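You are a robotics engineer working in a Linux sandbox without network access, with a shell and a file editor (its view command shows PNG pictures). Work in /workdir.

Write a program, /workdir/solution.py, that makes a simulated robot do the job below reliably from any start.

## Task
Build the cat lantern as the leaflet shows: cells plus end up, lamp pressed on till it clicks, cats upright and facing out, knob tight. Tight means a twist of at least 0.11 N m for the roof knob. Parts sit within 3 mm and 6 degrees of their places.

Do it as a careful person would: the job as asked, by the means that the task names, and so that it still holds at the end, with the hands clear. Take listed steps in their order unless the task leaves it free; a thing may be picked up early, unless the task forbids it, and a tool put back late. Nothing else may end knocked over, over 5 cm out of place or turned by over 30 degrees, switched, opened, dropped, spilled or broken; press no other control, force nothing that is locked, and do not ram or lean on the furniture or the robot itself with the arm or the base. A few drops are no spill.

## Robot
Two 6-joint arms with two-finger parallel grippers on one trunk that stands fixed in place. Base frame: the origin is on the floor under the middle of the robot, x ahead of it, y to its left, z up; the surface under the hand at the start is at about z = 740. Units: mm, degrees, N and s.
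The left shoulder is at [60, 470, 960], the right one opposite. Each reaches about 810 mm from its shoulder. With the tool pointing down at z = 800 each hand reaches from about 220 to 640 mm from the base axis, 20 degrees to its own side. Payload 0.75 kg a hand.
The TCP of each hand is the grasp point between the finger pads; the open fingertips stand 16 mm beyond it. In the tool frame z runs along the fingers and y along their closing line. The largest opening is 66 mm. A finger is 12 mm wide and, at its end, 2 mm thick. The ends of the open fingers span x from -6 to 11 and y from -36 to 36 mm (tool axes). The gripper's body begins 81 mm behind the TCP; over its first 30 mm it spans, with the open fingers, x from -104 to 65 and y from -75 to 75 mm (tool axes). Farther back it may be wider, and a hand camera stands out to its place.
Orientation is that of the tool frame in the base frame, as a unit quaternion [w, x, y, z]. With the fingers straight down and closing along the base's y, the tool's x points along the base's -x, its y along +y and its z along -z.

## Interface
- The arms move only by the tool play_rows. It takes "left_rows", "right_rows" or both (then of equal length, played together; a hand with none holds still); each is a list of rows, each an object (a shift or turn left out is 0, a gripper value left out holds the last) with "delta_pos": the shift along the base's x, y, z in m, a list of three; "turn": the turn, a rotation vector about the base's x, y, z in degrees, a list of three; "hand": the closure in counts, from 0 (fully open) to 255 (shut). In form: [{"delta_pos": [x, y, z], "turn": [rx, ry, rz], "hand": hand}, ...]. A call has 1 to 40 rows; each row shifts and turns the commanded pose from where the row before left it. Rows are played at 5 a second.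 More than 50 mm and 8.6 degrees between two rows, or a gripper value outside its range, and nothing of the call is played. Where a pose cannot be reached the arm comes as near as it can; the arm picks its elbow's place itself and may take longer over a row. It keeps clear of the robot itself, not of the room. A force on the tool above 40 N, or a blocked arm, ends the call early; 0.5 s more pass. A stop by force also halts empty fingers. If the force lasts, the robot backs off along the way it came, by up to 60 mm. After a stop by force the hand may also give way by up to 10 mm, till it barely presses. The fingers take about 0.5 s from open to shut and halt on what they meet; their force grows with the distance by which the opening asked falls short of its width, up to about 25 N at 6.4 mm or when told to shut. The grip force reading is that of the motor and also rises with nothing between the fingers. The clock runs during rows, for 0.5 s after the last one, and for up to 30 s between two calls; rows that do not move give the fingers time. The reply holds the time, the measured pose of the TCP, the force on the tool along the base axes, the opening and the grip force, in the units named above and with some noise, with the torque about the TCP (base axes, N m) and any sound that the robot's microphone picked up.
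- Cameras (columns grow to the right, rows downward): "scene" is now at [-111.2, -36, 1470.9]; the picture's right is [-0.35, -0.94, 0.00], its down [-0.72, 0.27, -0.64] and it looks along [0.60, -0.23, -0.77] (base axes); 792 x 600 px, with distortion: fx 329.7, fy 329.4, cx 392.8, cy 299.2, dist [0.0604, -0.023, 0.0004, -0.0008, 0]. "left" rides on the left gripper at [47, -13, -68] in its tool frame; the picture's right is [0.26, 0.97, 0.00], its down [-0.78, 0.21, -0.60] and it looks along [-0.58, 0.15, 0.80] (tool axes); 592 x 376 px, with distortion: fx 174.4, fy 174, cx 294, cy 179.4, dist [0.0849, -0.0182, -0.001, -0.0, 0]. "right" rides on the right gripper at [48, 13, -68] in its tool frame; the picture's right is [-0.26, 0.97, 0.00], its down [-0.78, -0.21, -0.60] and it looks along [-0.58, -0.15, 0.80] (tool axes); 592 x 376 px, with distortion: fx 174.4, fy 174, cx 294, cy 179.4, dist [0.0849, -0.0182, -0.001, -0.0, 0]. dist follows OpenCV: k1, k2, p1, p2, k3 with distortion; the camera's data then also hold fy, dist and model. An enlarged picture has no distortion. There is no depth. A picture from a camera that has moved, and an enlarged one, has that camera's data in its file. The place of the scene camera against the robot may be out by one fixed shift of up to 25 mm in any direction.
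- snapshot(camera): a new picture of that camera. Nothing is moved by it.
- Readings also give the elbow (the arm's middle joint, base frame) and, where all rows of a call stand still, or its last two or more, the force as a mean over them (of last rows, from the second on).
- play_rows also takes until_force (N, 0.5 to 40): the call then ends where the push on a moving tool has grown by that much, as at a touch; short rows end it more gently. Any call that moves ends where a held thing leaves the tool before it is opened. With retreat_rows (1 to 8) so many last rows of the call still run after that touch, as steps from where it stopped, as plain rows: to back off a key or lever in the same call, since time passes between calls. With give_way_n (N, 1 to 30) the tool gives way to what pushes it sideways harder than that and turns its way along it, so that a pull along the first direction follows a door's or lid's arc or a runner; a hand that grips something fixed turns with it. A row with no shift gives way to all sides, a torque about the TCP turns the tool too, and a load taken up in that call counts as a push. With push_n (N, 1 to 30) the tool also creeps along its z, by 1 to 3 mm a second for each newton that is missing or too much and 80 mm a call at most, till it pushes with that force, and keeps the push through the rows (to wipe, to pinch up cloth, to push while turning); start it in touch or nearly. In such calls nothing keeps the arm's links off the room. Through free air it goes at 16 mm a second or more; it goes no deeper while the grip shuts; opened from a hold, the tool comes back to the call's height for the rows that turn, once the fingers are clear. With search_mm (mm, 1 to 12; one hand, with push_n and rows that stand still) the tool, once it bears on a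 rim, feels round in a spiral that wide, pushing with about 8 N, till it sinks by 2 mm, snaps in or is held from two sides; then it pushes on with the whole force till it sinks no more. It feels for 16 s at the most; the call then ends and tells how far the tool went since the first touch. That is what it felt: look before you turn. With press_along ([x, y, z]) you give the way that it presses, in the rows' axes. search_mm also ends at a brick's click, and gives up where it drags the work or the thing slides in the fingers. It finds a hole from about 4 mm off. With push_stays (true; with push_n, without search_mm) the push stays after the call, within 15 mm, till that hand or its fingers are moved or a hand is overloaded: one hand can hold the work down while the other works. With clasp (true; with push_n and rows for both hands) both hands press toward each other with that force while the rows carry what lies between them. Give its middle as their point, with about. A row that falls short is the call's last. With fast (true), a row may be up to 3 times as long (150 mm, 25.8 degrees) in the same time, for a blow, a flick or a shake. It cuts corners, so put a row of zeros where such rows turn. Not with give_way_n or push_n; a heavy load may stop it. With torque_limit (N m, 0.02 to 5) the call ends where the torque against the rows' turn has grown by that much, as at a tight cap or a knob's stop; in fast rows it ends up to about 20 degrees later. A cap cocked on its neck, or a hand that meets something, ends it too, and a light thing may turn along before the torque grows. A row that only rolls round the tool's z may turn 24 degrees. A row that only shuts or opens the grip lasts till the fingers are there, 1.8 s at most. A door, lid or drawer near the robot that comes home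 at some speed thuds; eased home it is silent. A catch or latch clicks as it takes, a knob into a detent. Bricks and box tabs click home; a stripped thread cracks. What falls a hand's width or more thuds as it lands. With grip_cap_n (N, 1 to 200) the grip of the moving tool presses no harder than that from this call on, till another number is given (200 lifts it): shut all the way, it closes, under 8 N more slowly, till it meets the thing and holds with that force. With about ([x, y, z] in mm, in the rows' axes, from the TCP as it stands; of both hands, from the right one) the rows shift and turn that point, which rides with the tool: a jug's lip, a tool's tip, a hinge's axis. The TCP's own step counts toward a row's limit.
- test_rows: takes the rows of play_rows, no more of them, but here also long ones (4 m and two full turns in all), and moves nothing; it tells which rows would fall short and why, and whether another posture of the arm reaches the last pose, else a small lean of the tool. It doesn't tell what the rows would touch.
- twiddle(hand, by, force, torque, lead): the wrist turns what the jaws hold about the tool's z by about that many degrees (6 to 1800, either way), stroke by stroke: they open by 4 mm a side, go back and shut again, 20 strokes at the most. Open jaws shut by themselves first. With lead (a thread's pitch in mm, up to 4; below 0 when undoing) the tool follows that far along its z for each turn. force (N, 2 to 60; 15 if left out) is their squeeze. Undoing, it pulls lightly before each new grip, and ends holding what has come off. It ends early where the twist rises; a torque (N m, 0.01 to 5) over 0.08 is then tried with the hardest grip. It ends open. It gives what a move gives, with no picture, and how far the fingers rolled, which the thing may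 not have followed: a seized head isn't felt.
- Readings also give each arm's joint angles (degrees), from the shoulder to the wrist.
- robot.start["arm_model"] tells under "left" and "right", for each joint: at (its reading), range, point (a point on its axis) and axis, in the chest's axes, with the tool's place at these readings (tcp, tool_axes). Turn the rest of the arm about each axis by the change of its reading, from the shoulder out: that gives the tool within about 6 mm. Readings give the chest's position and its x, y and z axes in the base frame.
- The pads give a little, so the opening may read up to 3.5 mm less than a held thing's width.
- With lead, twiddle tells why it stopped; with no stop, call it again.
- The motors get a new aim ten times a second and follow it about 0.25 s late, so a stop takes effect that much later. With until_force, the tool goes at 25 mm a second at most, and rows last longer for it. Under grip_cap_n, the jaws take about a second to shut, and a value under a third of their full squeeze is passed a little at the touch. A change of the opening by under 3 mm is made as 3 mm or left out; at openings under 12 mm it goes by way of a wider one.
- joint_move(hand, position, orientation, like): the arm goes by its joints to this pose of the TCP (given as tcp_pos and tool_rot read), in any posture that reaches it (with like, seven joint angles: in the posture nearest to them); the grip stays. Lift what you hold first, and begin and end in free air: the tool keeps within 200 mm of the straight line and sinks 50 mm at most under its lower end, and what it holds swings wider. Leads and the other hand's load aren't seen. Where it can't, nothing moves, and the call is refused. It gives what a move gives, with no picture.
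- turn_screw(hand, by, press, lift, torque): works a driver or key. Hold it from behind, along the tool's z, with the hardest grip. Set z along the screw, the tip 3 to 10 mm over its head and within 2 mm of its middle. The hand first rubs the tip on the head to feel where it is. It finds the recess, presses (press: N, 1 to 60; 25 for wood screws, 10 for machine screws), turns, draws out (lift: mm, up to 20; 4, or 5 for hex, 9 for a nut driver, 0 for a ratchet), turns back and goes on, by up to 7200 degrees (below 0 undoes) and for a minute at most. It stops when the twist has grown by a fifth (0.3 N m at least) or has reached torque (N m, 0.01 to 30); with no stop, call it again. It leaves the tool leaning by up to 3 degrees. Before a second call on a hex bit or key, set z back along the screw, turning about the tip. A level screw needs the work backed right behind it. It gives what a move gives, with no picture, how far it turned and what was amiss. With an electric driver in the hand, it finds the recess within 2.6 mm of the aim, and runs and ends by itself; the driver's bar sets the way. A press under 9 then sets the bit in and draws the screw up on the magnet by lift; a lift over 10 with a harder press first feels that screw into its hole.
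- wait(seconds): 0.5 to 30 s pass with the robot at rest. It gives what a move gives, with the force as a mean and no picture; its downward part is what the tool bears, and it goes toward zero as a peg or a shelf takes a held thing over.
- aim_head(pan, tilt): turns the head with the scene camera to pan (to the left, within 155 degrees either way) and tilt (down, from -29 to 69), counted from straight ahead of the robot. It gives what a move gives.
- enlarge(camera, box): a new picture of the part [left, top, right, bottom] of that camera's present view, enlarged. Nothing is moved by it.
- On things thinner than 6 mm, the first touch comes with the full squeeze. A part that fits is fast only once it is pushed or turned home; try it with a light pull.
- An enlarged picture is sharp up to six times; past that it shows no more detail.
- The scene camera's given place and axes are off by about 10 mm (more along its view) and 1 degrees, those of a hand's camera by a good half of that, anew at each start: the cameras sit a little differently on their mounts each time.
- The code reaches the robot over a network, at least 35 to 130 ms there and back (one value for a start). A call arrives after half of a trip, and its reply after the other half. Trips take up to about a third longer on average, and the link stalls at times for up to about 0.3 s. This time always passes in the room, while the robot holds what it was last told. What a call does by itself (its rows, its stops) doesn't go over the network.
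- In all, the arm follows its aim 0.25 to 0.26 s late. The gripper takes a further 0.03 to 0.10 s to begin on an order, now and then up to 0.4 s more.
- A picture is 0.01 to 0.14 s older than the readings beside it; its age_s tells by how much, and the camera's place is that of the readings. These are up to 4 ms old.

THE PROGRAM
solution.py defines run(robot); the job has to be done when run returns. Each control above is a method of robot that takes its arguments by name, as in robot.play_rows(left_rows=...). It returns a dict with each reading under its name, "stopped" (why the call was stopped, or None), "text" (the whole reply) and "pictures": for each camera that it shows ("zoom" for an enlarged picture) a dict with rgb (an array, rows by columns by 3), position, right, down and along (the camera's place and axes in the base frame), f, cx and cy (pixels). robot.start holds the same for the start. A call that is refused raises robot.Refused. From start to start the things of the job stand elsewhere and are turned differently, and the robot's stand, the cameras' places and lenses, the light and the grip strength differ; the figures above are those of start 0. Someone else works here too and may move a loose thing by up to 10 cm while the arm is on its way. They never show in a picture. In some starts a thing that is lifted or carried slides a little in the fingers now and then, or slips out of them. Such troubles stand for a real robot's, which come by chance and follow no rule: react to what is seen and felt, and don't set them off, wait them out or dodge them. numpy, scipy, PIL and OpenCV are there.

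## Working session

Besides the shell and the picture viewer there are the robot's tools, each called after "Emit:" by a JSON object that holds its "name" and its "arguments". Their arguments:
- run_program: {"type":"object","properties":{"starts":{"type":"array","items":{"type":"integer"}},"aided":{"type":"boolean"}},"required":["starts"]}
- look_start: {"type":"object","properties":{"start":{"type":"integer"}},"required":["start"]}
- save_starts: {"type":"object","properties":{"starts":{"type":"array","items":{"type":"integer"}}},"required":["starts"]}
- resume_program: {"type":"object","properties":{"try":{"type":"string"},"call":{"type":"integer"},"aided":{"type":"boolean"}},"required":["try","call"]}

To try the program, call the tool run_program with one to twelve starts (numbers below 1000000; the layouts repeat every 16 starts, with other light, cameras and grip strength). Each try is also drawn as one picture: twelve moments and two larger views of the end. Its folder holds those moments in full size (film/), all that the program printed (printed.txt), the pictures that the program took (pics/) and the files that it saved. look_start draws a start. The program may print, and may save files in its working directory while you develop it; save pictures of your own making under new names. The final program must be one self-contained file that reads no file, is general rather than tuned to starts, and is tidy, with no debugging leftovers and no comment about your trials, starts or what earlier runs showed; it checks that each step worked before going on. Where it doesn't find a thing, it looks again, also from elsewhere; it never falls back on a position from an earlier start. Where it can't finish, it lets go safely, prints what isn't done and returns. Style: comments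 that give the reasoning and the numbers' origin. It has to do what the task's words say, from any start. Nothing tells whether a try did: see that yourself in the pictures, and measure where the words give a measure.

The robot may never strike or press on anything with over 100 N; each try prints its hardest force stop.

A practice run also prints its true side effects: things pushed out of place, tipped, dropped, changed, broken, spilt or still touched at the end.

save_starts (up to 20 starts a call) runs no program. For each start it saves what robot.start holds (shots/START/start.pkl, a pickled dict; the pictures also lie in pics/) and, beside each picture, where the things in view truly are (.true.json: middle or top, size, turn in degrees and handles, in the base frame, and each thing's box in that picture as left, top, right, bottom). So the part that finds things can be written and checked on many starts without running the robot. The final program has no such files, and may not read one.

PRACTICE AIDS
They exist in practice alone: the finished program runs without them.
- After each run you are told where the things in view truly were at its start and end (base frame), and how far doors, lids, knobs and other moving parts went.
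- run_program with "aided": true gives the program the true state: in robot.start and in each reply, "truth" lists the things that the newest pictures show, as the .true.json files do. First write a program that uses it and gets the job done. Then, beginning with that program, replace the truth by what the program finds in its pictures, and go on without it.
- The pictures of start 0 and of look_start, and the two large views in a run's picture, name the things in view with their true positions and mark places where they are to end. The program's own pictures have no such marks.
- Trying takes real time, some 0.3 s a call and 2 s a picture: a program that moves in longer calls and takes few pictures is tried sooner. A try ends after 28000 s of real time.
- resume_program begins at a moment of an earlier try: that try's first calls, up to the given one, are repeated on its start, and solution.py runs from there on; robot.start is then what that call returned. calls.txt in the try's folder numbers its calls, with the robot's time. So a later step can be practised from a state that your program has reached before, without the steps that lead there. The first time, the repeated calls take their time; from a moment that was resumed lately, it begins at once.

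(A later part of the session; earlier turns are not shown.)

```bash
cd /workdir && cat src/65_planning.py; cat build.py; cat dev/harness.py; cat lg.sh; ls runs; ls runs/019_start51 | head -30
```

```text
# ---------------------------------------------------------------- choosing grips
# The kit lies mostly on the left and the lantern on the right, and with the tool upright
# neither arm reaches both.  So every grip is rated for each arm where a part lies and where it
# belongs.  If no one grip serves for both, the part is set down on the way and taken anew, or
# passed from hand to hand.

GAP = 12             # the open fingers are this much wider than the part
BACK = 40            # the fingers come and go by this much along their length
PASSING = 6          # what passing a part costs, against about 1 for leaning the tool by 30 degrees
RELAY = 3.5          # what setting it down and taking it anew costs
LEAD = 1.25          # the pitch of the knob's thread, as on any M8 stud


def opened(width):
    """Openings under 12 mm are reached by way of wider ones, so they are not asked for."""
    return np.clip(width + GAP, 15, WIDEST)


def strain(arm, q):
    """What a posture costs: joints near their ends, a twisted wrist, and having failed in it before.

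    As the elbow straightens from about 58 degrees, the soft joints hold the tool ever less well.
    """
    slack = room_in_joints(q)
    cost = (np.maximum(10 - slack, 0) ** 2 / 40 + np.maximum(58 - q[..., 2], 0) ** 2 / 70
            + (np.abs(q[..., 3]) + np.abs(q[..., 5])) / 300
            + sum(4 * (np.abs(q - failed).max(-1) < 15) for failed in arm.shunned))
    return np.where(slack > 0, cost, np.inf)


def effort(arm, room, poses, widths, moves):
    """What it costs to work at each of these tool poses; infinite where the arm cannot.

    moves lists the way there and back as (rise, mm back along the tool, whether the hand is open).
    """
    shape, poses = poses.shape[:-2], poses.reshape(-1, 4, 4)
    widths = np.broadcast_to(widths, shape).ravel()
    legs = [shifted(poses @ at(z=-back), Z * rise) for rise, back, _ in moves]
    q = np.array([arm.joints(leg) for leg in legs])
    cost = strain(arm, q).max(0) + (angle_between(poses[:, :3, 2], -Z) / 30) ** 2
    # Near a straight wrist a short move would whirl the forearm round.
    cost[np.ptp(q, axis=0).max(1) > 40] = np.inf
    good = np.isfinite(cost)
    for margins, fine in (((1, 2, 5), np.inf), ((2, 4, 8), 8), ((3, 6, 12), 1.5), ((5, 9, 16), 0.7)):
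        for leg, joints, (_, _, is_open) in zip(legs, q, moves):
            for width in np.unique(widths):
                mine = good & (widths == width)
                good[mine] = room.takes_hand(leg[mine], arm.side, opened(width) if is_open else width, margins)
            good[good] = room.clear(leg[good] @ arm.wrist(joints[good]), FOREARM_POINTS, 16)
        cost[~good] += fine
    return cost.reshape(shape)


def headroom(kind, T, room):
    """How far a part must rise from a pose to be 8 mm clear of everything."""
    points = carry(T, kind.points)
    return max(20, (room.height(points, 8) - points[:, 2]).max() + 8)


def pick_efforts(arm, room, part):
    """The cost of taking a part, for each of its grips and each turn that maps it on itself."""
    kind = part.kind
    rise = headroom(kind, part.T, room)
    moves = [(0, 0, True), (0, BACK / 2, True), (0, BACK, True), (rise / 2, 0, False), (rise, 0, False)]
    return effort(arm, room, part.T @ kind.turns @ kind.grips[:, None], kind.widths[:, None], moves) + kind.costs[:, None]


def letting_down(rise, drop):
    return [(rise, 0, False), ((rise + drop) / 2, 0, False), (drop, 0, True), (drop, BACK / 2, True), (drop, BACK, True)]


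def place_efforts(arm, room, kind, seat, grips, widths):
    """The cost of seating a part, for each of these grips, each turn and each height of letting go."""
    rise = max(headroom(kind, seat, room), kind.entry + 8)
    poses = seat @ kind.turns @ grips[:, None]
    return np.stack([effort(arm, room, poses, np.reshape(widths, (-1, 1)), letting_down(rise, kind.proud + drop))
                     + drop / 10 for drop in kind.drops], -1)


def parking(bench, kind):
    """Two free spots on the board where a part can stand, as near to both shoulders as may be."""
    x, y = np.array([BOARD_X, BOARD_Y]) - 6 - kind.shape.high[:2].max()
    spots = np.array([at(a, b) for a in np.arange(-x, x, 15) for b in np.arange(-y, y, 15)])
    spots = spots[bench.room().clear(spots, kind.points * [1, 1, 0] + Z * 11, 20)]
    found = []
    for spot in sorted(spots, key=lambda T: max(norm((T - arm.stand)[:2, 3]) for arm in bench.arms)):
        if len(found) < 2 and all(norm(spot - other) > 60 for other in found):
            found.append(spot)
    return found


def best_of(costs):
    """The least cost in a table, and where it stands."""
    return (costs.min(), np.unravel_index(costs.argmin(), costs.shape)) if costs.size else (np.inf, None)


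def hands_apart(other, T, side, width):
    """The least distance from a hand to the points of another.  The palm's points lie far apart, so it needs more."""
    tips, roots, palm = hand_points(side, width)
    gaps = other.query(carry(T, np.concatenate([tips, roots, palm])), distance_upper_bound=22)[0]
    return (np.minimum(gaps, 22) - np.repeat([0, 4, 12], [len(tips), len(roots), len(palm)])).min()


class Ways:
    """What it costs to bring a part to one seat from any grip, with up to two passes."""

    def __init__(self, bench, kind, seat, room, spots=()):
        self.bench, self.kind, self.seat, self.known = bench, kind, seat, {}
        direct = {arm: place_efforts(arm, room, kind, seat, kind.grips, kind.widths).min((1, 2)) + kind.costs
                  for arm in bench.arms}
        self.spots, self.room = spots, room if spots else None
        self.onward = [RELAY + min((pick_efforts(arm, room, Part(kind, spot)).min(1) + direct[arm]).min() for arm in direct)
                       for spot in spots]
        for arm in direct:
            relayed = self.relay(arm, kind.grips, kind.widths).min((0, 2), initial=np.inf)
            direct[arm] = np.minimum(direct[arm], relayed + kind.costs)
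        # A first guess at the passes: two hands need about a right angle between them.
        axes = (kind.turns @ kind.grips[:, None])[..., :3, 2]
        apart = np.einsum('ik,jtk->ijt', axes[:, 0], axes).min(2)
        passing = np.where(apart < 0.6, PASSING + 1.5 * (1 + apart) ** 2, np.inf)
        self.hoped = [direct]
        for _ in range(2):
            self.hoped.append({arm: np.minimum(direct[arm], (passing + self.hoped[-1][bench.other(arm)]).min(1))
                               for arm in direct})

    def relay(self, arm, grips, widths):
        """The cost of going on by way of each spot, for each of these grips and each turn."""
        costs = [effort(arm, self.room, spot @ self.kind.turns @ grips[:, None], np.reshape(widths, (-1, 1)),
                        letting_down(25, 0)) + onward for spot, onward in zip(self.spots, self.onward)]
        return np.reshape(costs, (-1, len(grips), self.kind.folds))

    def cost(self, arm, g, passes=2):
        """The cost from holding a part by its grip number g."""
        if (arm, g, passes) not in self.known:
            cost = self.hoped[0][arm][g]
            if self.hoped[passes][arm][g] < cost:
                cost = min(cost, self.meeting(arm, self.kind.grips[g], self.kind.widths[g], passes - 1)[0])
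            self.known[arm, g, passes] = cost
        return self.known[arm, g, passes]

    def meeting(self, giver, grip, width, more=1):
        """The best pass, with so many more to follow at most: cost, giver's tool pose, taker's grip and width."""
        bench, kind, taker = self.bench, self.kind, self.bench.other(giver)
        turns = kind.turns[::1 + kind.folds // 24]
        grips = (turns @ kind.grips[:, None]).reshape(-1, 4, 4)
        hoped = np.repeat(self.hoped[more][taker], len(turns))
        near = np.flatnonzero(np.isfinite(hoped) & (grips[:, :3, 2] @ grip[:3, 2] < 0.6))
        grips, hoped, numbers = grips[near], hoped[near], near // len(turns)
        # The hands meet midway between the shoulders, each from its own side, at any spin about that line.
        across = unit(grips[:, :3, 2] - grip[:3, 2]) * giver.sign
        side = unit(np.cross(across, grips[:, :3, 2] + grip[:3, 2] + 0.01 * grip[:3, 0]))
        middle = (grips[:, :3] @ [*PINCH, 1] + carry(grip, PINCH)) / 2
        spins = pose([-70, bench.deck.T[1, 3], 200], about(1, np.arange(0, 360, 20)))
        places = spins @ inv(pose(middle, np.stack([side, across, np.cross(side, across)], -1)))[:, None]
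        tools = {giver: places @ grip, taker: places @ grips[:, None]}
        postures = sum(strain(arm, arm.joints(T)) + strain(arm, arm.joints(T @ at(z=-BACK))) / 2
                       + np.maximum(T[..., 2, 2], 0) * 4 for arm, T in tools.items())
        costs = PASSING + postures.min(1, initial=np.inf) / 2
        hand = [cKDTree(carry(grip, np.concatenate(hand_points(giver.side, w)))) for w in (width, opened(width))]
        room, best = bench.room(), (np.inf,)
        for k in np.argsort(costs + hoped):
            if costs[k] + hoped[k] >= best[0]:
                break
            # First the taker's open hand comes, then the giver's opens and goes.
            gap, held, spin = 9, kind.widths[numbers[k]], postures[k].argmin()
            for given, G, w in ((0, grips[k], held), (0, grips[k], opened(held)), (1, grips[k], held),
                                (0, grips[k] @ at(z=-15), opened(held)), (1, shifted(grips[k], 15 * grip[:3, 2]), held)):
                gap = min(gap, hands_apart(hand[given], G, taker.side, w)) if gap > 2 else gap
            cost = costs[k] + (9 - gap) ** 2 / 8
            if gap > 2 and cost + hoped[k] < best[0] and all(
                    room.takes_hand(T[k, spin, None], arm.side, WIDEST, (20, 20, 20))[0] for arm, T in tools.items()):
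                cost += self.cost(taker, numbers[k], more)
                if cost < best[0]:
                    best = (cost, tools[giver][k, spin], grips[k], held)
        return best


def in_order(bench, kind, seats):
    """The ways to some seats, in an order that leaves the hand room at all of them.

    It is found backward: the last seat is the one that is easiest with all the others filled.
    """
    seats, ordered = list(seats), []
    spare = [p for p in bench.parts if p.kind is kind and p.seat is None]
    while seats:
        ways = [Ways(bench, kind, seat, bench.room(spare * (not ordered), [
            Part(kind, other) for other in seats if other is not seat])) for seat in seats]
        last = np.argmin([min(costs.min() for costs in w.hoped[0].values()) for w in ways])
        ordered.insert(0, ways[last])
        del seats[last]
    return ordered


def choose(bench, ordered):
    """The part to take for the first of these seats, the arm, the grip and its width."""
    ways, kind = ordered[0], ordered[0].kind
    parts = [p for p in bench.parts if p.kind is kind and p.seat is None]
    parts = [p for p in parts if p.astray] or parts
    # A part that is hemmed in now may be free later, so the later seats count on room all round.
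    room = bench.room(parts)
    later = np.array([[min(*((costs[arm].min(1) + w.hoped[2][arm]).min() for arm in costs), 50) for w in ordered]
                      for costs in ({arm: pick_efforts(arm, room, p) for arm in bench.arms} for p in parts)])[:, 1:]
    options = []
    for k, part in enumerate(parts):
        rest, room = np.delete(later, k, 0), bench.room([part])
        rest = rest[linear_sum_assignment(rest)].sum()
        for arm in bench.arms:
            options += [(rest + costs.min(), part, arm, g, costs.argmin())
                        for g, costs in enumerate(pick_efforts(arm, room, part))]
    best = (np.inf,)
    for cost, part, arm, g, t in sorted(options, key=lambda o: o[0] + ways.hoped[2][o[2]][o[3]]):
        if cost + ways.hoped[2][arm][g] >= best[0] or len(ways.known) > 60 and np.isfinite(best[0]):
            break
        if cost + ways.cost(arm, g) < best[0]:
            best = (cost + ways.cost(arm, g), part, arm, kind.turns[t] @ kind.grips[g], kind.widths[g])
    if len(best) == 1:
        raise Trouble(f'no hand can bring a {kind.name} to its place')
    return best[1:]


def stroke(arm, axis, T, way):
    """Joint readings that take the tool from a pose round the knob's axis, as far as the arm works well.

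    way is -1 to screw the knob on (clockwise from above) and 1 to undo it.
    """
    angles = np.arange(0, 321, 8) * way
    q = arm.joints(pose(axis + Z * angles[:, None] * LEAD / 360, about(2, angles)) @ pose(-axis) @ T)
    good = (room_in_joints(q) > 5) & (q[:, 2] > 42) & np.r_[True, np.abs(np.diff(q, axis=0)).max(1) < 20]
    return q[1:np.argmin(np.r_[good, False])]


def best_stroke(bench, knob, way):
    """The arm and the grip that turn the knob farthest.  Where the upright tool is out of reach, it leans."""
    def merit(arm, grip):
        T = knob.T @ grip
        return (len(stroke(arm, knob.T[:3, 3], T, way)) - angle_between(T[:3, 2], -Z) / 4
                - strain(arm, arm.joints(T @ at(z=-BACK))) / 4)

    grips = pinches(KNOB_RIM, 0, (0, -8, 8, -16, 16, -25, 25), range(0, 360, 10))
    return max(((arm, grip) for arm in bench.arms for grip, _, _ in grips), key=lambda option: merit(*option))
import glob,sys,re,pickle,base64,zlib
# build.py                             -> final solution.py
# build.py dev [file.py] [RUN:CALL]... -> with the logging harness, an experiment, and states for resume_program
src='\n\n'.join(open(f).read() for f in sorted(glob.glob('/workdir/src/*.py')))
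if len(sys.argv)>1:
    src=re.sub(r'(?m)^(\s*)#dbg ',r'\1',src)
    src+=open('/workdir/dev/state.py').read()+'\nSKIP=[]\n'; S={}
    for f in sys.argv[2:]:
        if ':' not in f: src+='\n'+open(f).read(); continue
        run,call=f.split(':'); d='/workdir/runs/'+run
        r=[x[2] for x in pickle.load(open(d+'/log.pkl','rb'))[:int(call)+1] if 't' in x[2]][-1]
        S[round(r['t'],1)]=pickle.load(open(d+'/states.pkl','rb'))[int(call)]
    src+='\nSTATES=pickle.loads(zlib.decompress(base64.b64decode(%r)))\n'%base64.b64encode(zlib.compress(pickle.dumps(S)))
    src+=open('/workdir/dev/harness.py').read()
else:
    src=re.sub(r'(?m)^\s*#dbg .*\n','',src)
compile(src,'solution.py','exec')
open('/workdir/solution.py','w').write(src); print(len(src.split('\n')),'lines')

# ---- dev harness (not part of the final program)
import resource, pickle, time, builtins, traceback, sys
np.set_printoptions(precision=2,suppress=True,linewidth=200)
_T0=time.time(); _LIMIT=8400
ALL=[]; _OUT=[]; _LOG=[]; _STATE={'t':0,'n':0,'pic':0}
def dbg(*a):
    _OUT.append('%6.1f #%d '%(_STATE['t'],_STATE['n'])+' '.join(('%.2f'%x if isinstance(x,(float,np.floating)) else str(x)) for x in a))
    with open('out.txt','a') as f: f.write(_OUT[-1]+'\n')
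def overlay(v,things,others=(),title=''):
    im=v.smooth.copy()
    if things:
        o=Outline(v,list(things),list(others),most=1500); ok=o.agreement()
        for q,a in zip(o.pixels,ok): cv2.circle(im,tuple(np.round(q*8).astype(int)),5,(0,255,0) if a else (255,0,255),-1,cv2.LINE_AA,3)
    cv2.putText(im,title,(3,14),0,.5,(0,255,255),1)
    return im
def keep(v,things,others=(),title=''):
    _STATE['pic']+=1
    cv2.imwrite('o%04d_%d.jpg'%(_STATE['n'],_STATE['pic']),overlay(v,things,others,'#%d %s'%(_STATE['n'],title))[...,::-1],[1,88])
class Spy:
    def __init__(s,r):
        s._r=r; s.start=r.start; s.Refused=r.Refused; s.state=None
        if r.start.get('t',0)>0:
            s.state=STATES[min(STATES,key=lambda t:abs(t-r.start['t']))]; s.start=fat(s.state['start'])
        _LOG.append(('start',{},s.start))
    def __getattr__(s,n):
        f=getattr(s._r,n)
        def g(**k):
            if time.time()-_T0>_LIMIT: raise TimeoutError('dev limit')
            r=f(**k); _STATE['n']+=1; _STATE['t']=r.get('t',_STATE['t'])
            c={a:b for a,b in r.items() if a!='pictures'}
            c['pictures']={a:{x:y for x,y in p.items() if x!='rgb'} for a,p in r.get('pictures',{}).items()}
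            _LOG.append((n,k,c))
            extra=[x for x in r['text'].split('\n') if x.split(':')[0] not in r and 'joints allow' not in x and x.strip()]
            if n not in('enlarge','snapshot') and(r.get('stopped') or extra): dbg('   reply',n,r.get('stopped'),extra)
            return r
        return g
_SAVED={}
def mark(b): dbg('  mem',resource.getrusage(0).ru_maxrss//1024); _SAVED[_STATE['n']]=dump_state(b); pickle.dump(_SAVED,open('states.pkl','wb'))
_survey=Builder.survey
def survey(self):
    if self.bench.robot.state: load_state(self.bench,self.bench.robot.state)
    else: _survey(self)
Builder.survey=survey
_run=run
def run(robot):
    t=time.time(); c=time.process_time()
    try: _run(Spy(robot))
    except Exception: dbg(traceback.format_exc())
    finally:
        pickle.dump(_LOG,open('log.pkl','wb'))
        dbg('END real %.0f cpu %.0f'%(time.time()-t,time.process_time()-c))
        builtins.print(_OUT[-1][:100]+"".join(x[-300:] for x in _OUT if "Traceback" in x))
#!/bin/bash
# lg.sh RUN [from to] : compact log
grep -v -E "  tool |travel|reached|  cal |surprise|  board " runs/$1*/out.txt | awk -v a=${2:-0} -v b=${3:-99999} '{n=substr($2,2)+0; if(n>=a&&n<=b)print}' | sed -E 's/ +/ /g; s/\[ /[/g' | cut -c1-170
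002_start0
003_start11
003_start4
004_start5
005_start10
005_start7
006_start10
007_start10
008_start16
008_start17
009_start18
009_start19
009_start20
009_start21
009_start22
009_start23
009_start24
010_start25
010_start26
010_start27
010_start28
010_start29
010_start30
010_start31
011_start21
011_start23
011_start24
011_start26
012_start21
013_start21
013_start23
013_start24
013_start26
014_start21
015_start21
016_start21
017_start21
018_start32
018_start33
018_start34
018_start35
018_start36
018_start37
018_start39
018_start40
018_start42
018_start43
018_start45
018_start46
019_start49
019_start50
019_start51
019_start52
019_start53
019_start54
019_start57
019_start59
019_start60
019_start61
019_start62
019_start63
calls.txt
film
film.png
log.pkl
o0006_1.jpg
o0008_2.jpg
o0010_3.jpg
o0012_4.jpg
o0014_5.jpg
o0017_6.jpg
o0019_7.jpg
o0021_8.jpg
o0023_9.jpg
o0025_10.jpg
o0057_11.jpg
o0057_12.jpg
o0065_13.jpg
o0065_14.jpg
o0070_15.jpg
o0070_16.jpg
o0070_17.jpg
o0075_18.jpg
o0075_19.jpg
o0075_20.jpg
o0084_21.jpg
o0084_22.jpg
o0089_23.jpg
o0089_24.jpg
o0093_25.jpg
o0093_26.jpg
```

View /workdir/runs/019_start49/film.png

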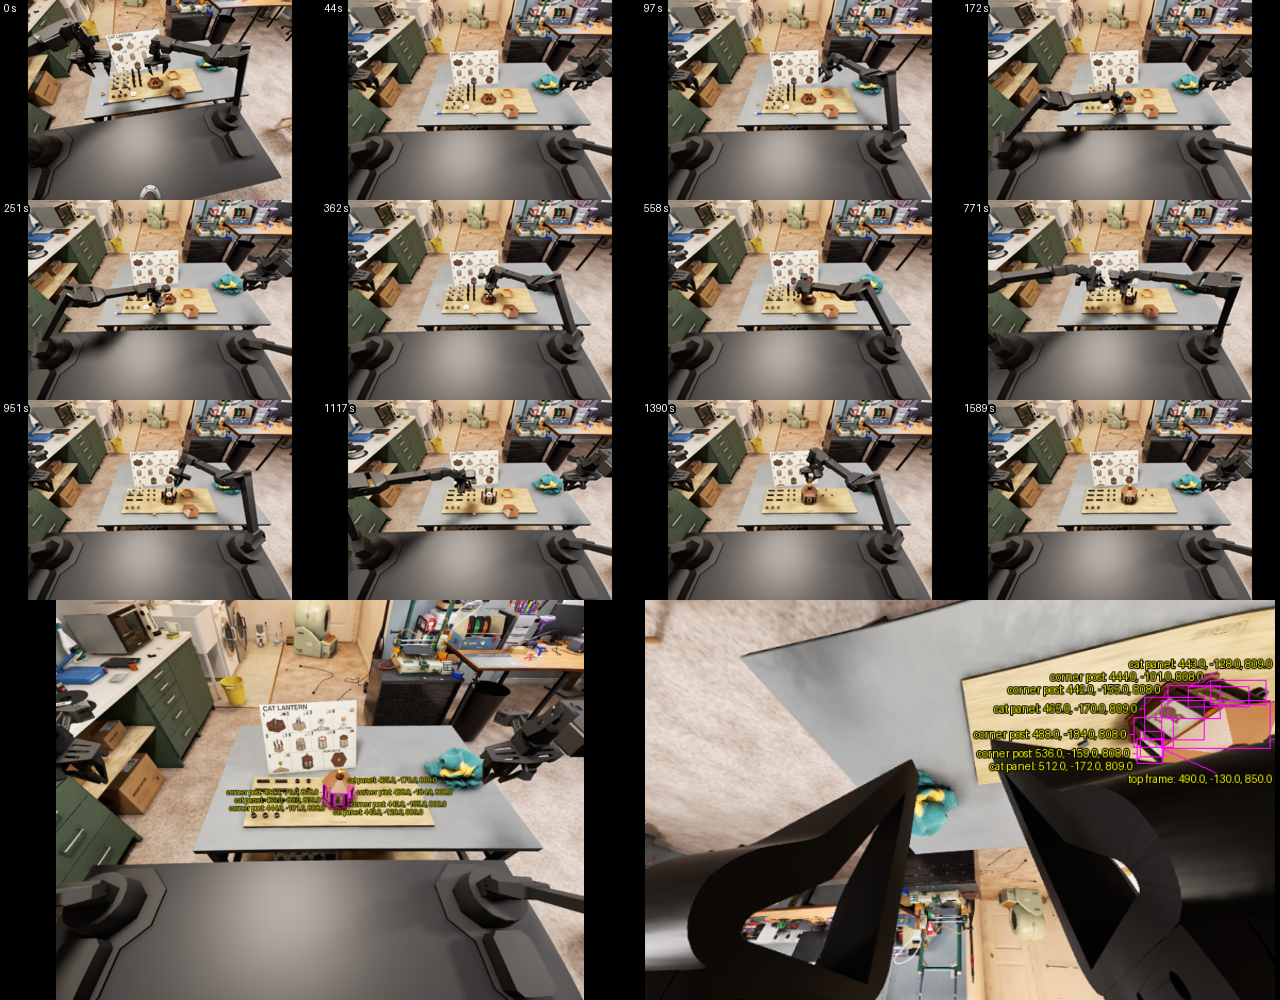

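```bash
cd /workdir && ls runs/019_start49/film; cat runs/019_start49/printed.txt | head -30; ./lg.sh 019_start49 235 300
```

```text
00_0s.png
01_44s.png
02_97s.png
03_172s.png
04_251s.png
05_362s.png
06_558s.png
07_771s.png
08_951s.png
09_1117s.png
10_1390s.png
11_1589s.png
The lantern is built.
1588.7 #1162 END real 3702 cpu 225
 391.3 #238 measure lamp [(0.67, 113), (0.74, 357), (0.76, 443)] [-0.71 -1.21 0.35 -4.72 2.71 1.94]
 391.3 #238 line [-0.7 -0.52 0. -4.78 2.69 2.08] 3.41
 391.3 #238 BLOCKED lamp
 394.1 #240 down 13.10 0 [-0.01 0.62 -0.04] [3.5 1.4 -2.1]
 394.1 #244 measure lamp [(0.77, 95), (0.8, 373), (0.74, 470)] [0.01 0.09 -0.07 1.11 -0.62 0.55]
 394.1 #244 line [0.17 1.1 0. 0.97 -0.44 0.46] 13.19
 397.3 #245 down 4.90 0 [1.08 0.87 2.94] [-2.9 -2.5 1.1]
 399.1 #246 down 3.90 2 [1.57 1.54 4.05] [1.5 1.2 1.6]
 400.8 #247 down 2.90 3 [1.7 1.25 4.46] [3.9 2.4 0.6]
 403.0 #248 down 1.90 4 [-0.82 -0.32 0.72] [-2.6 -1.6 -0.3]
 403.0 #252 measure lamp [(0.71, 95), (0.79, 375), (0.77, 464)] [-0.08 -0.12 0.09 -0.11 0.13 0.83]
 403.0 #252 line [-0.31 -0.58 0. -0.14 0.01 1.06] 2.64
 405.3 #253 down 2.20 0 [0.09 -0.31 0.49] [5.6 4.2 -0.5]
 406.6 #254 down 1.20 2 [0.62 0.04 1.33] [-2.5 -1.3 0.4]
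 409.7 #260 measure lamp [(0.82, 175), (0.81, 406)] [-0.29 -0.04 0.14 0.15 -0.38 -0.51]
 409.7 #260 SEATED lamp [-0.29 -0.04 2.34 0.15 -0.38 -0.51]
 409.7 #260 UPON right 0.23 0.00
 414.1 #265 measure lamp [(0.86, 187), (0.87, 410)] [0.12 0.01 0.17 0.14 -0.1 -0.31]
 421.0 #268 press 16 [-1.27 -0.13 -1.87] [-14.1 -10.6 -0.8] []
 423.0 #269 press 20 [-1.67 -0.03 0.03] [4.8 4.5 0.1] []
 424.9 #270 press 24 [-0.81 0.1 0.01] [-0.9 -1.4 -1.9] []
 426.9 #271 press 28 [0.55 0.44 0.19] [-10. -6.4 -2.3] []
 428.8 #272 press 32 [0.71 0.71 0.23] [-2.9 -5. 1.5] []
 430.5 #273 reply play_rows stopped in row 6 (right hand): the force on the tool passed its limit at 40 N (the readings are from after the stop); the commanded pose is no
 430.5 #273 press 36 [0.74 0.5 1.24] [-0.3 -1. 0.9] ['snap']
 433.0 #278 measure lamp [(0.8, 190), (0.87, 416)] [-0.3 -0.29 1.26 0.03 -0.65 -0.14]
 433.0 #278 SEATED lamp [-0.3 -0.29 1.26 0.03 -0.65 -0.14]
 433.0 #278 mem 278
 433.0 #278 CHOSE diffuser [-40.15 419.52 -4.73] left tilt 180.00 [0. 0. 9.]
 444.0 #284 measure diffuser [(0.78, 144), (0.89, 420)] [0.28 -0.1 -0.29 -0.2 0.33 0.29]
 449.4 #287 gripped diffuser 25.60 [0.7 -0.16 -0.23 0.25 -0.14 0.14] [5.4 -3.2 -0.7]
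 451.4 #288 bring left inf 0 inf 7.10
 456.1 #292 measure diffuser [(0.45, 60), (0.76, 379)] [-0.35 0.15 -0.03 0.49 1.12 -1.03]
 463.3 #297 measure diffuser [(0.49, 61), (0.92, 186)] [0.5 -0.46 0.06 0.2 -0.37 0.01]
```

```bash
cd /workdir && cat > endsheet.py <<'E'
import sys,glob,cv2,numpy as np,pickle
# endsheet.py RUNPREFIX : last pictures of every run
ims=[]
for d in sorted(glob.glob('runs/'+sys.argv[1]+'_start*')):
    fs=sorted(glob.glob(d+'/o*.jpg'),key=lambda f:int(f.split('_')[-1][:-4]))[-2:]
    for f in fs:
        im=cv2.imread(f); im=cv2.resize(im,(int(im.shape[1]*240/im.shape[0]),240)); im=np.pad(im,((0,0),(0,max(0,380-im.shape[1])),(0,0)))[:,:380].copy()
        cv2.putText(im,d.split('start')[1],(3,230),0,.7,(0,0,255),2); ims.append(im)
while len(ims)%4: ims.append(ims[0]*0)
cv2.imwrite('pics/end.png',np.vstack([np.hstack(ims[k:k+4]) for k in range(0,len(ims),4)]))
E
python endsheet.py 019
```

```text
(no output)
```

View /workdir/pics/end.png

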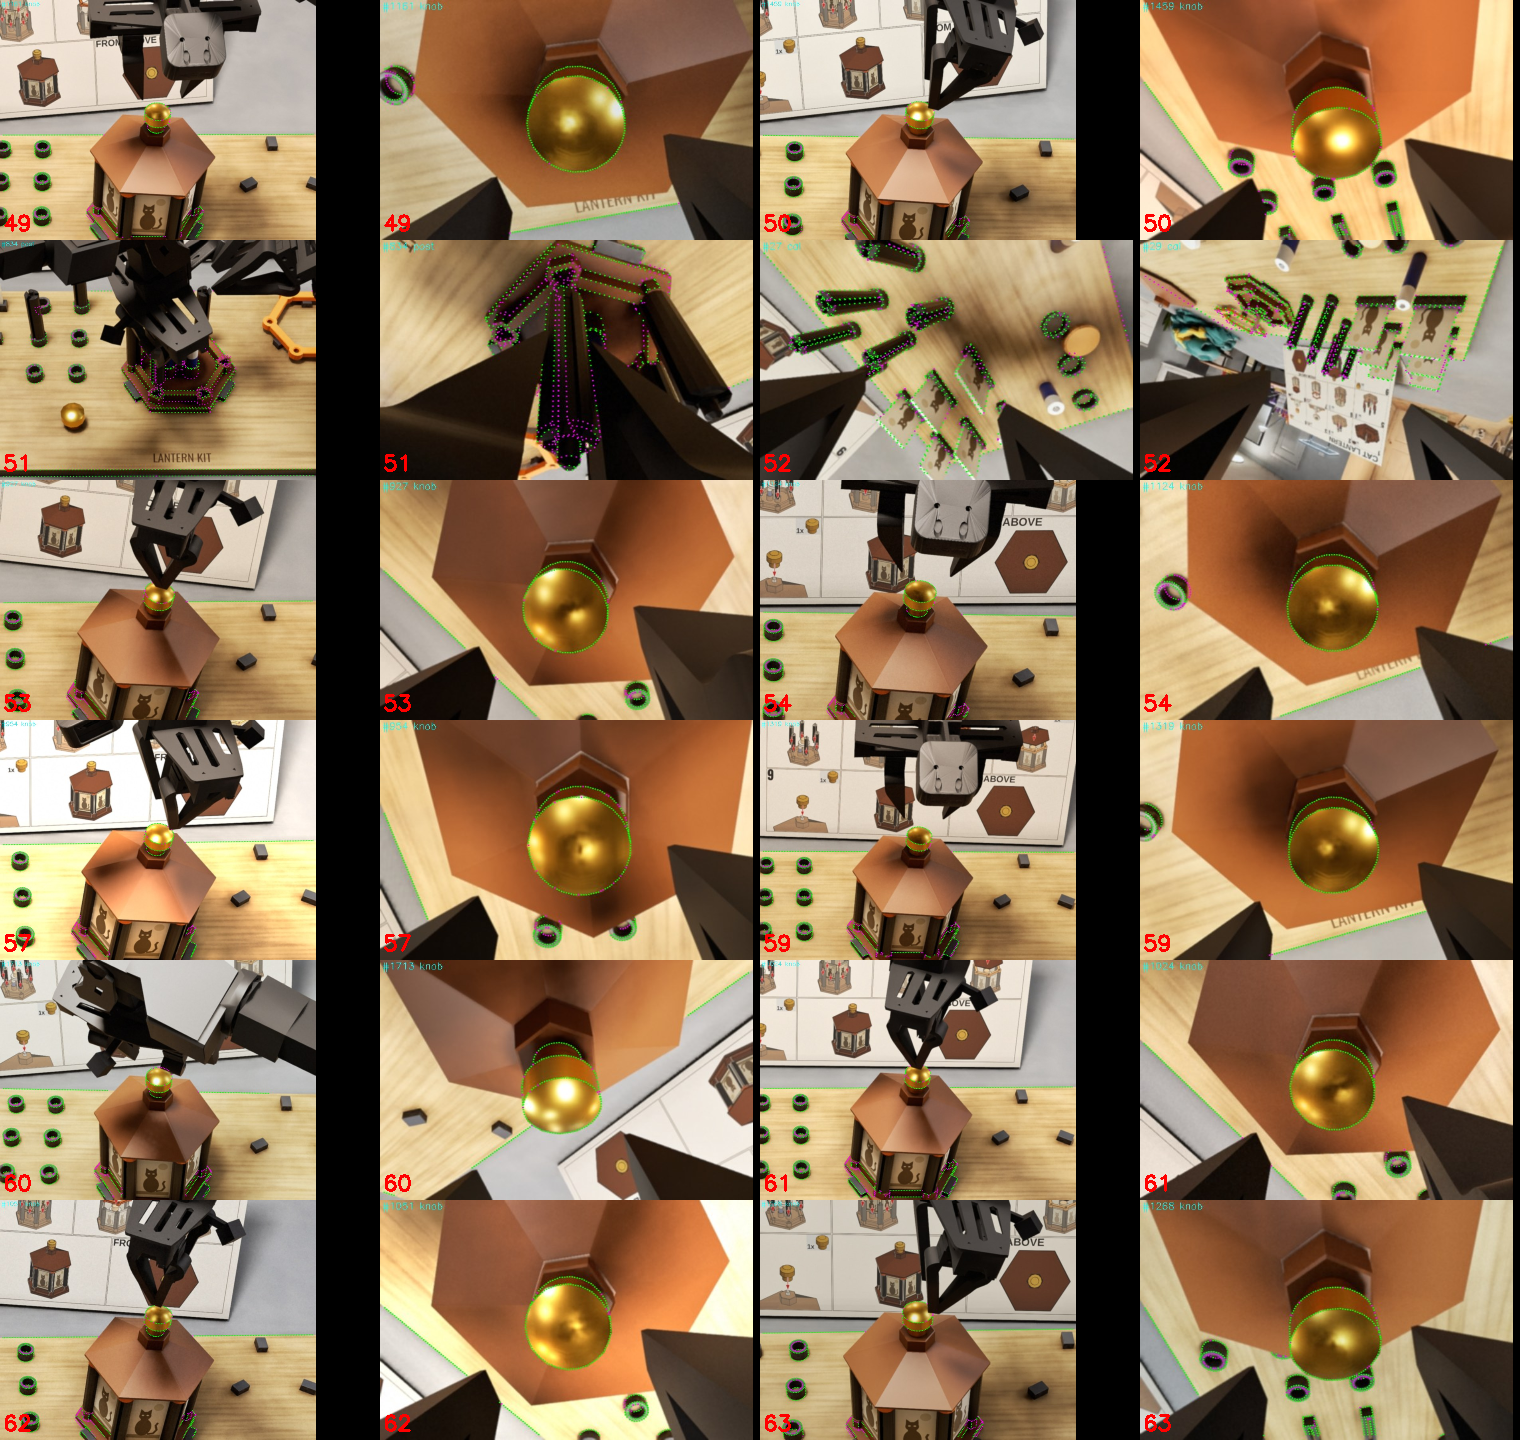

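```bash
cd /workdir && ls runs/019_start53 | grep -v '^o[0-9]'; tail -5 runs/019_start53/calls.txt; cat dev/replay.py; cat dev/state.py; cat rep.py; cat ov.py
```

```text
calls.txt
film
film.png
log.pkl
out.txt
pics
printed.txt
solution.py
states.pkl
924 1320.2 s enlarge
925 1320.5 s enlarge
926 1320.9 s enlarge
927 1321.0 s enlarge
928 1325.4 s play_rows
# replay.py RUN : reruns runs/RUN/solution.py on its log, and saves states.pkl at each fill
import sys,glob,pickle,re,os,cv2
d=glob.glob('/workdir/runs/'+sys.argv[1])[0]
src=open(d+'/solution.py').read().split('# ---- dev harness')[0]
exec(src); exec(open('/workdir/dev/state.py').read()); ALL=[]
def dbg(*a): pass
def keep(*a): pass
L=pickle.load(open(d+'/log.pkl','rb')); files=sorted(glob.glob(d+'/pics/*_zoom.png'),key=lambda f:int(f.split('/')[-1].split('_')[0]))
class R:
    start=L[0][2]; n=0; k=0; Refused=KeyError
    def __getattr__(s,name):
        def g(**k):
            s.n+=1; nm,kk,r=L[s.n]
            if nm!=name or (name=='enlarge' and k!=kk): print('differs at',s.n,k,kk)
            assert nm==name
            if name=='enlarge': r['pictures']['zoom']['rgb']=cv2.imread(files[s.k])[...,::-1].copy(); s.k+=1
            return r
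        return g
r=R(); S={}; fill=Builder.fill
def f(self,o): S[r.n]=dump_state(self.bench); pickle.dump(S,open(d+'/states.pkl','wb')); fill(self,o)
Builder.fill=f
try: run(r)
finally: print(sorted(S))

# ---- dev: state snapshots for resume_program
import pickle, base64, zlib
def slim(start):
    s={a:b for a,b in start.items() if a!='pictures'}
    s['pictures']={a:dict({x:y for x,y in p.items() if x!='rgb'},shape=np.shape(p['rgb'])) for a,p in start['pictures'].items()}
    return s
def dump_state(b):
    return pickle.loads(pickle.dumps(dict(start=slim(b.robot.start),eye=b.eye.T,deck=b.deck.T,leaflet=(b.leaflet.T,b.leaflet.shape is LEAFLET),
        arms=[{k:v for k,v in a.__dict__.items() if isinstance(v,(np.ndarray,float,int)) or k=='sightings'} for a in b.arms],
        parts=[(p.kind.name,{k:v for k,v in p.__dict__.items() if k not in('kind','shape','points','parent')},[a.tool for a in b.arms].index(p.parent) if p.parent else None) for p in b.parts])))
def load_state(b,s):
    b.eye.T,b.deck.T,b.surveyed=s['eye'],s['deck'],True
    b.leaflet=Frame(s['leaflet'][0],shape=LEAFLET if s['leaflet'][1] else WEDGE)
    for a,d in zip(b.arms,s['arms']): a.__dict__.update(d); a.update()
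    K={k.name:k for k,_ in STEPS}; b.parts=[]
    for name,d,held in s['parts']:
        p=Part(K[name],d['T']); p.__dict__.update(d); p.parent=None if held is None else b.arms[held].tool; b.parts.append(p)
def fat(start):
    for p in start['pictures'].values(): p['rgb']=np.zeros(p['shape'],np.uint8)
    return start
import pickle,sys,glob
L=pickle.load(open(glob.glob('/workdir/runs/'+sys.argv[1]+'*/log.pkl')[0],'rb'))
for n in map(int,sys.argv[2:]):
    name,k,r=L[n]; print('#',n,name,{a:(b if not a.endswith('rows') else len(b)) for a,b in k.items()})
    print('  '+'\n  '.join(x for x in r['text'].split('\n') if not x.startswith(('left_','chest','head','right_elbow')) ))
import sys,glob,cv2,numpy as np
# ov.py run out cols scale first last [step] : sheet of overlay pictures by call number
run,out,cols,sc,a,b=sys.argv[1],sys.argv[2],int(sys.argv[3]),float(sys.argv[4]),int(sys.argv[5]),int(sys.argv[6])
d=glob.glob('/workdir/runs/'+run+'*')[0]
fs=sorted(glob.glob(d+'/o[0-9]*_*.jpg'),key=lambda f:[int(x) for x in f.split('/')[-1][1:-4].split('_')])
fs=[f for f in fs if a<=int(f.split('/')[-1][1:5])<=b]
W=int(592*sc);H=int(400*sc); S=np.zeros((H*((len(fs)+cols-1)//cols),W*cols,3),'u1')
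for k,f in enumerate(fs):
    im=cv2.imread(f); s=min(W/im.shape[1],H/im.shape[0]); im=cv2.resize(im,(int(im.shape[1]*s),int(im.shape[0]*s)),interpolation=cv2.INTER_AREA if s<1 else cv2.INTER_CUBIC)
    S[k//cols*H:k//cols*H+im.shape[0],k%cols*W:k%cols*W+im.shape[1]]=im
cv2.imwrite('/workdir/pics/'+out+'.png',S); print(len(fs))
```

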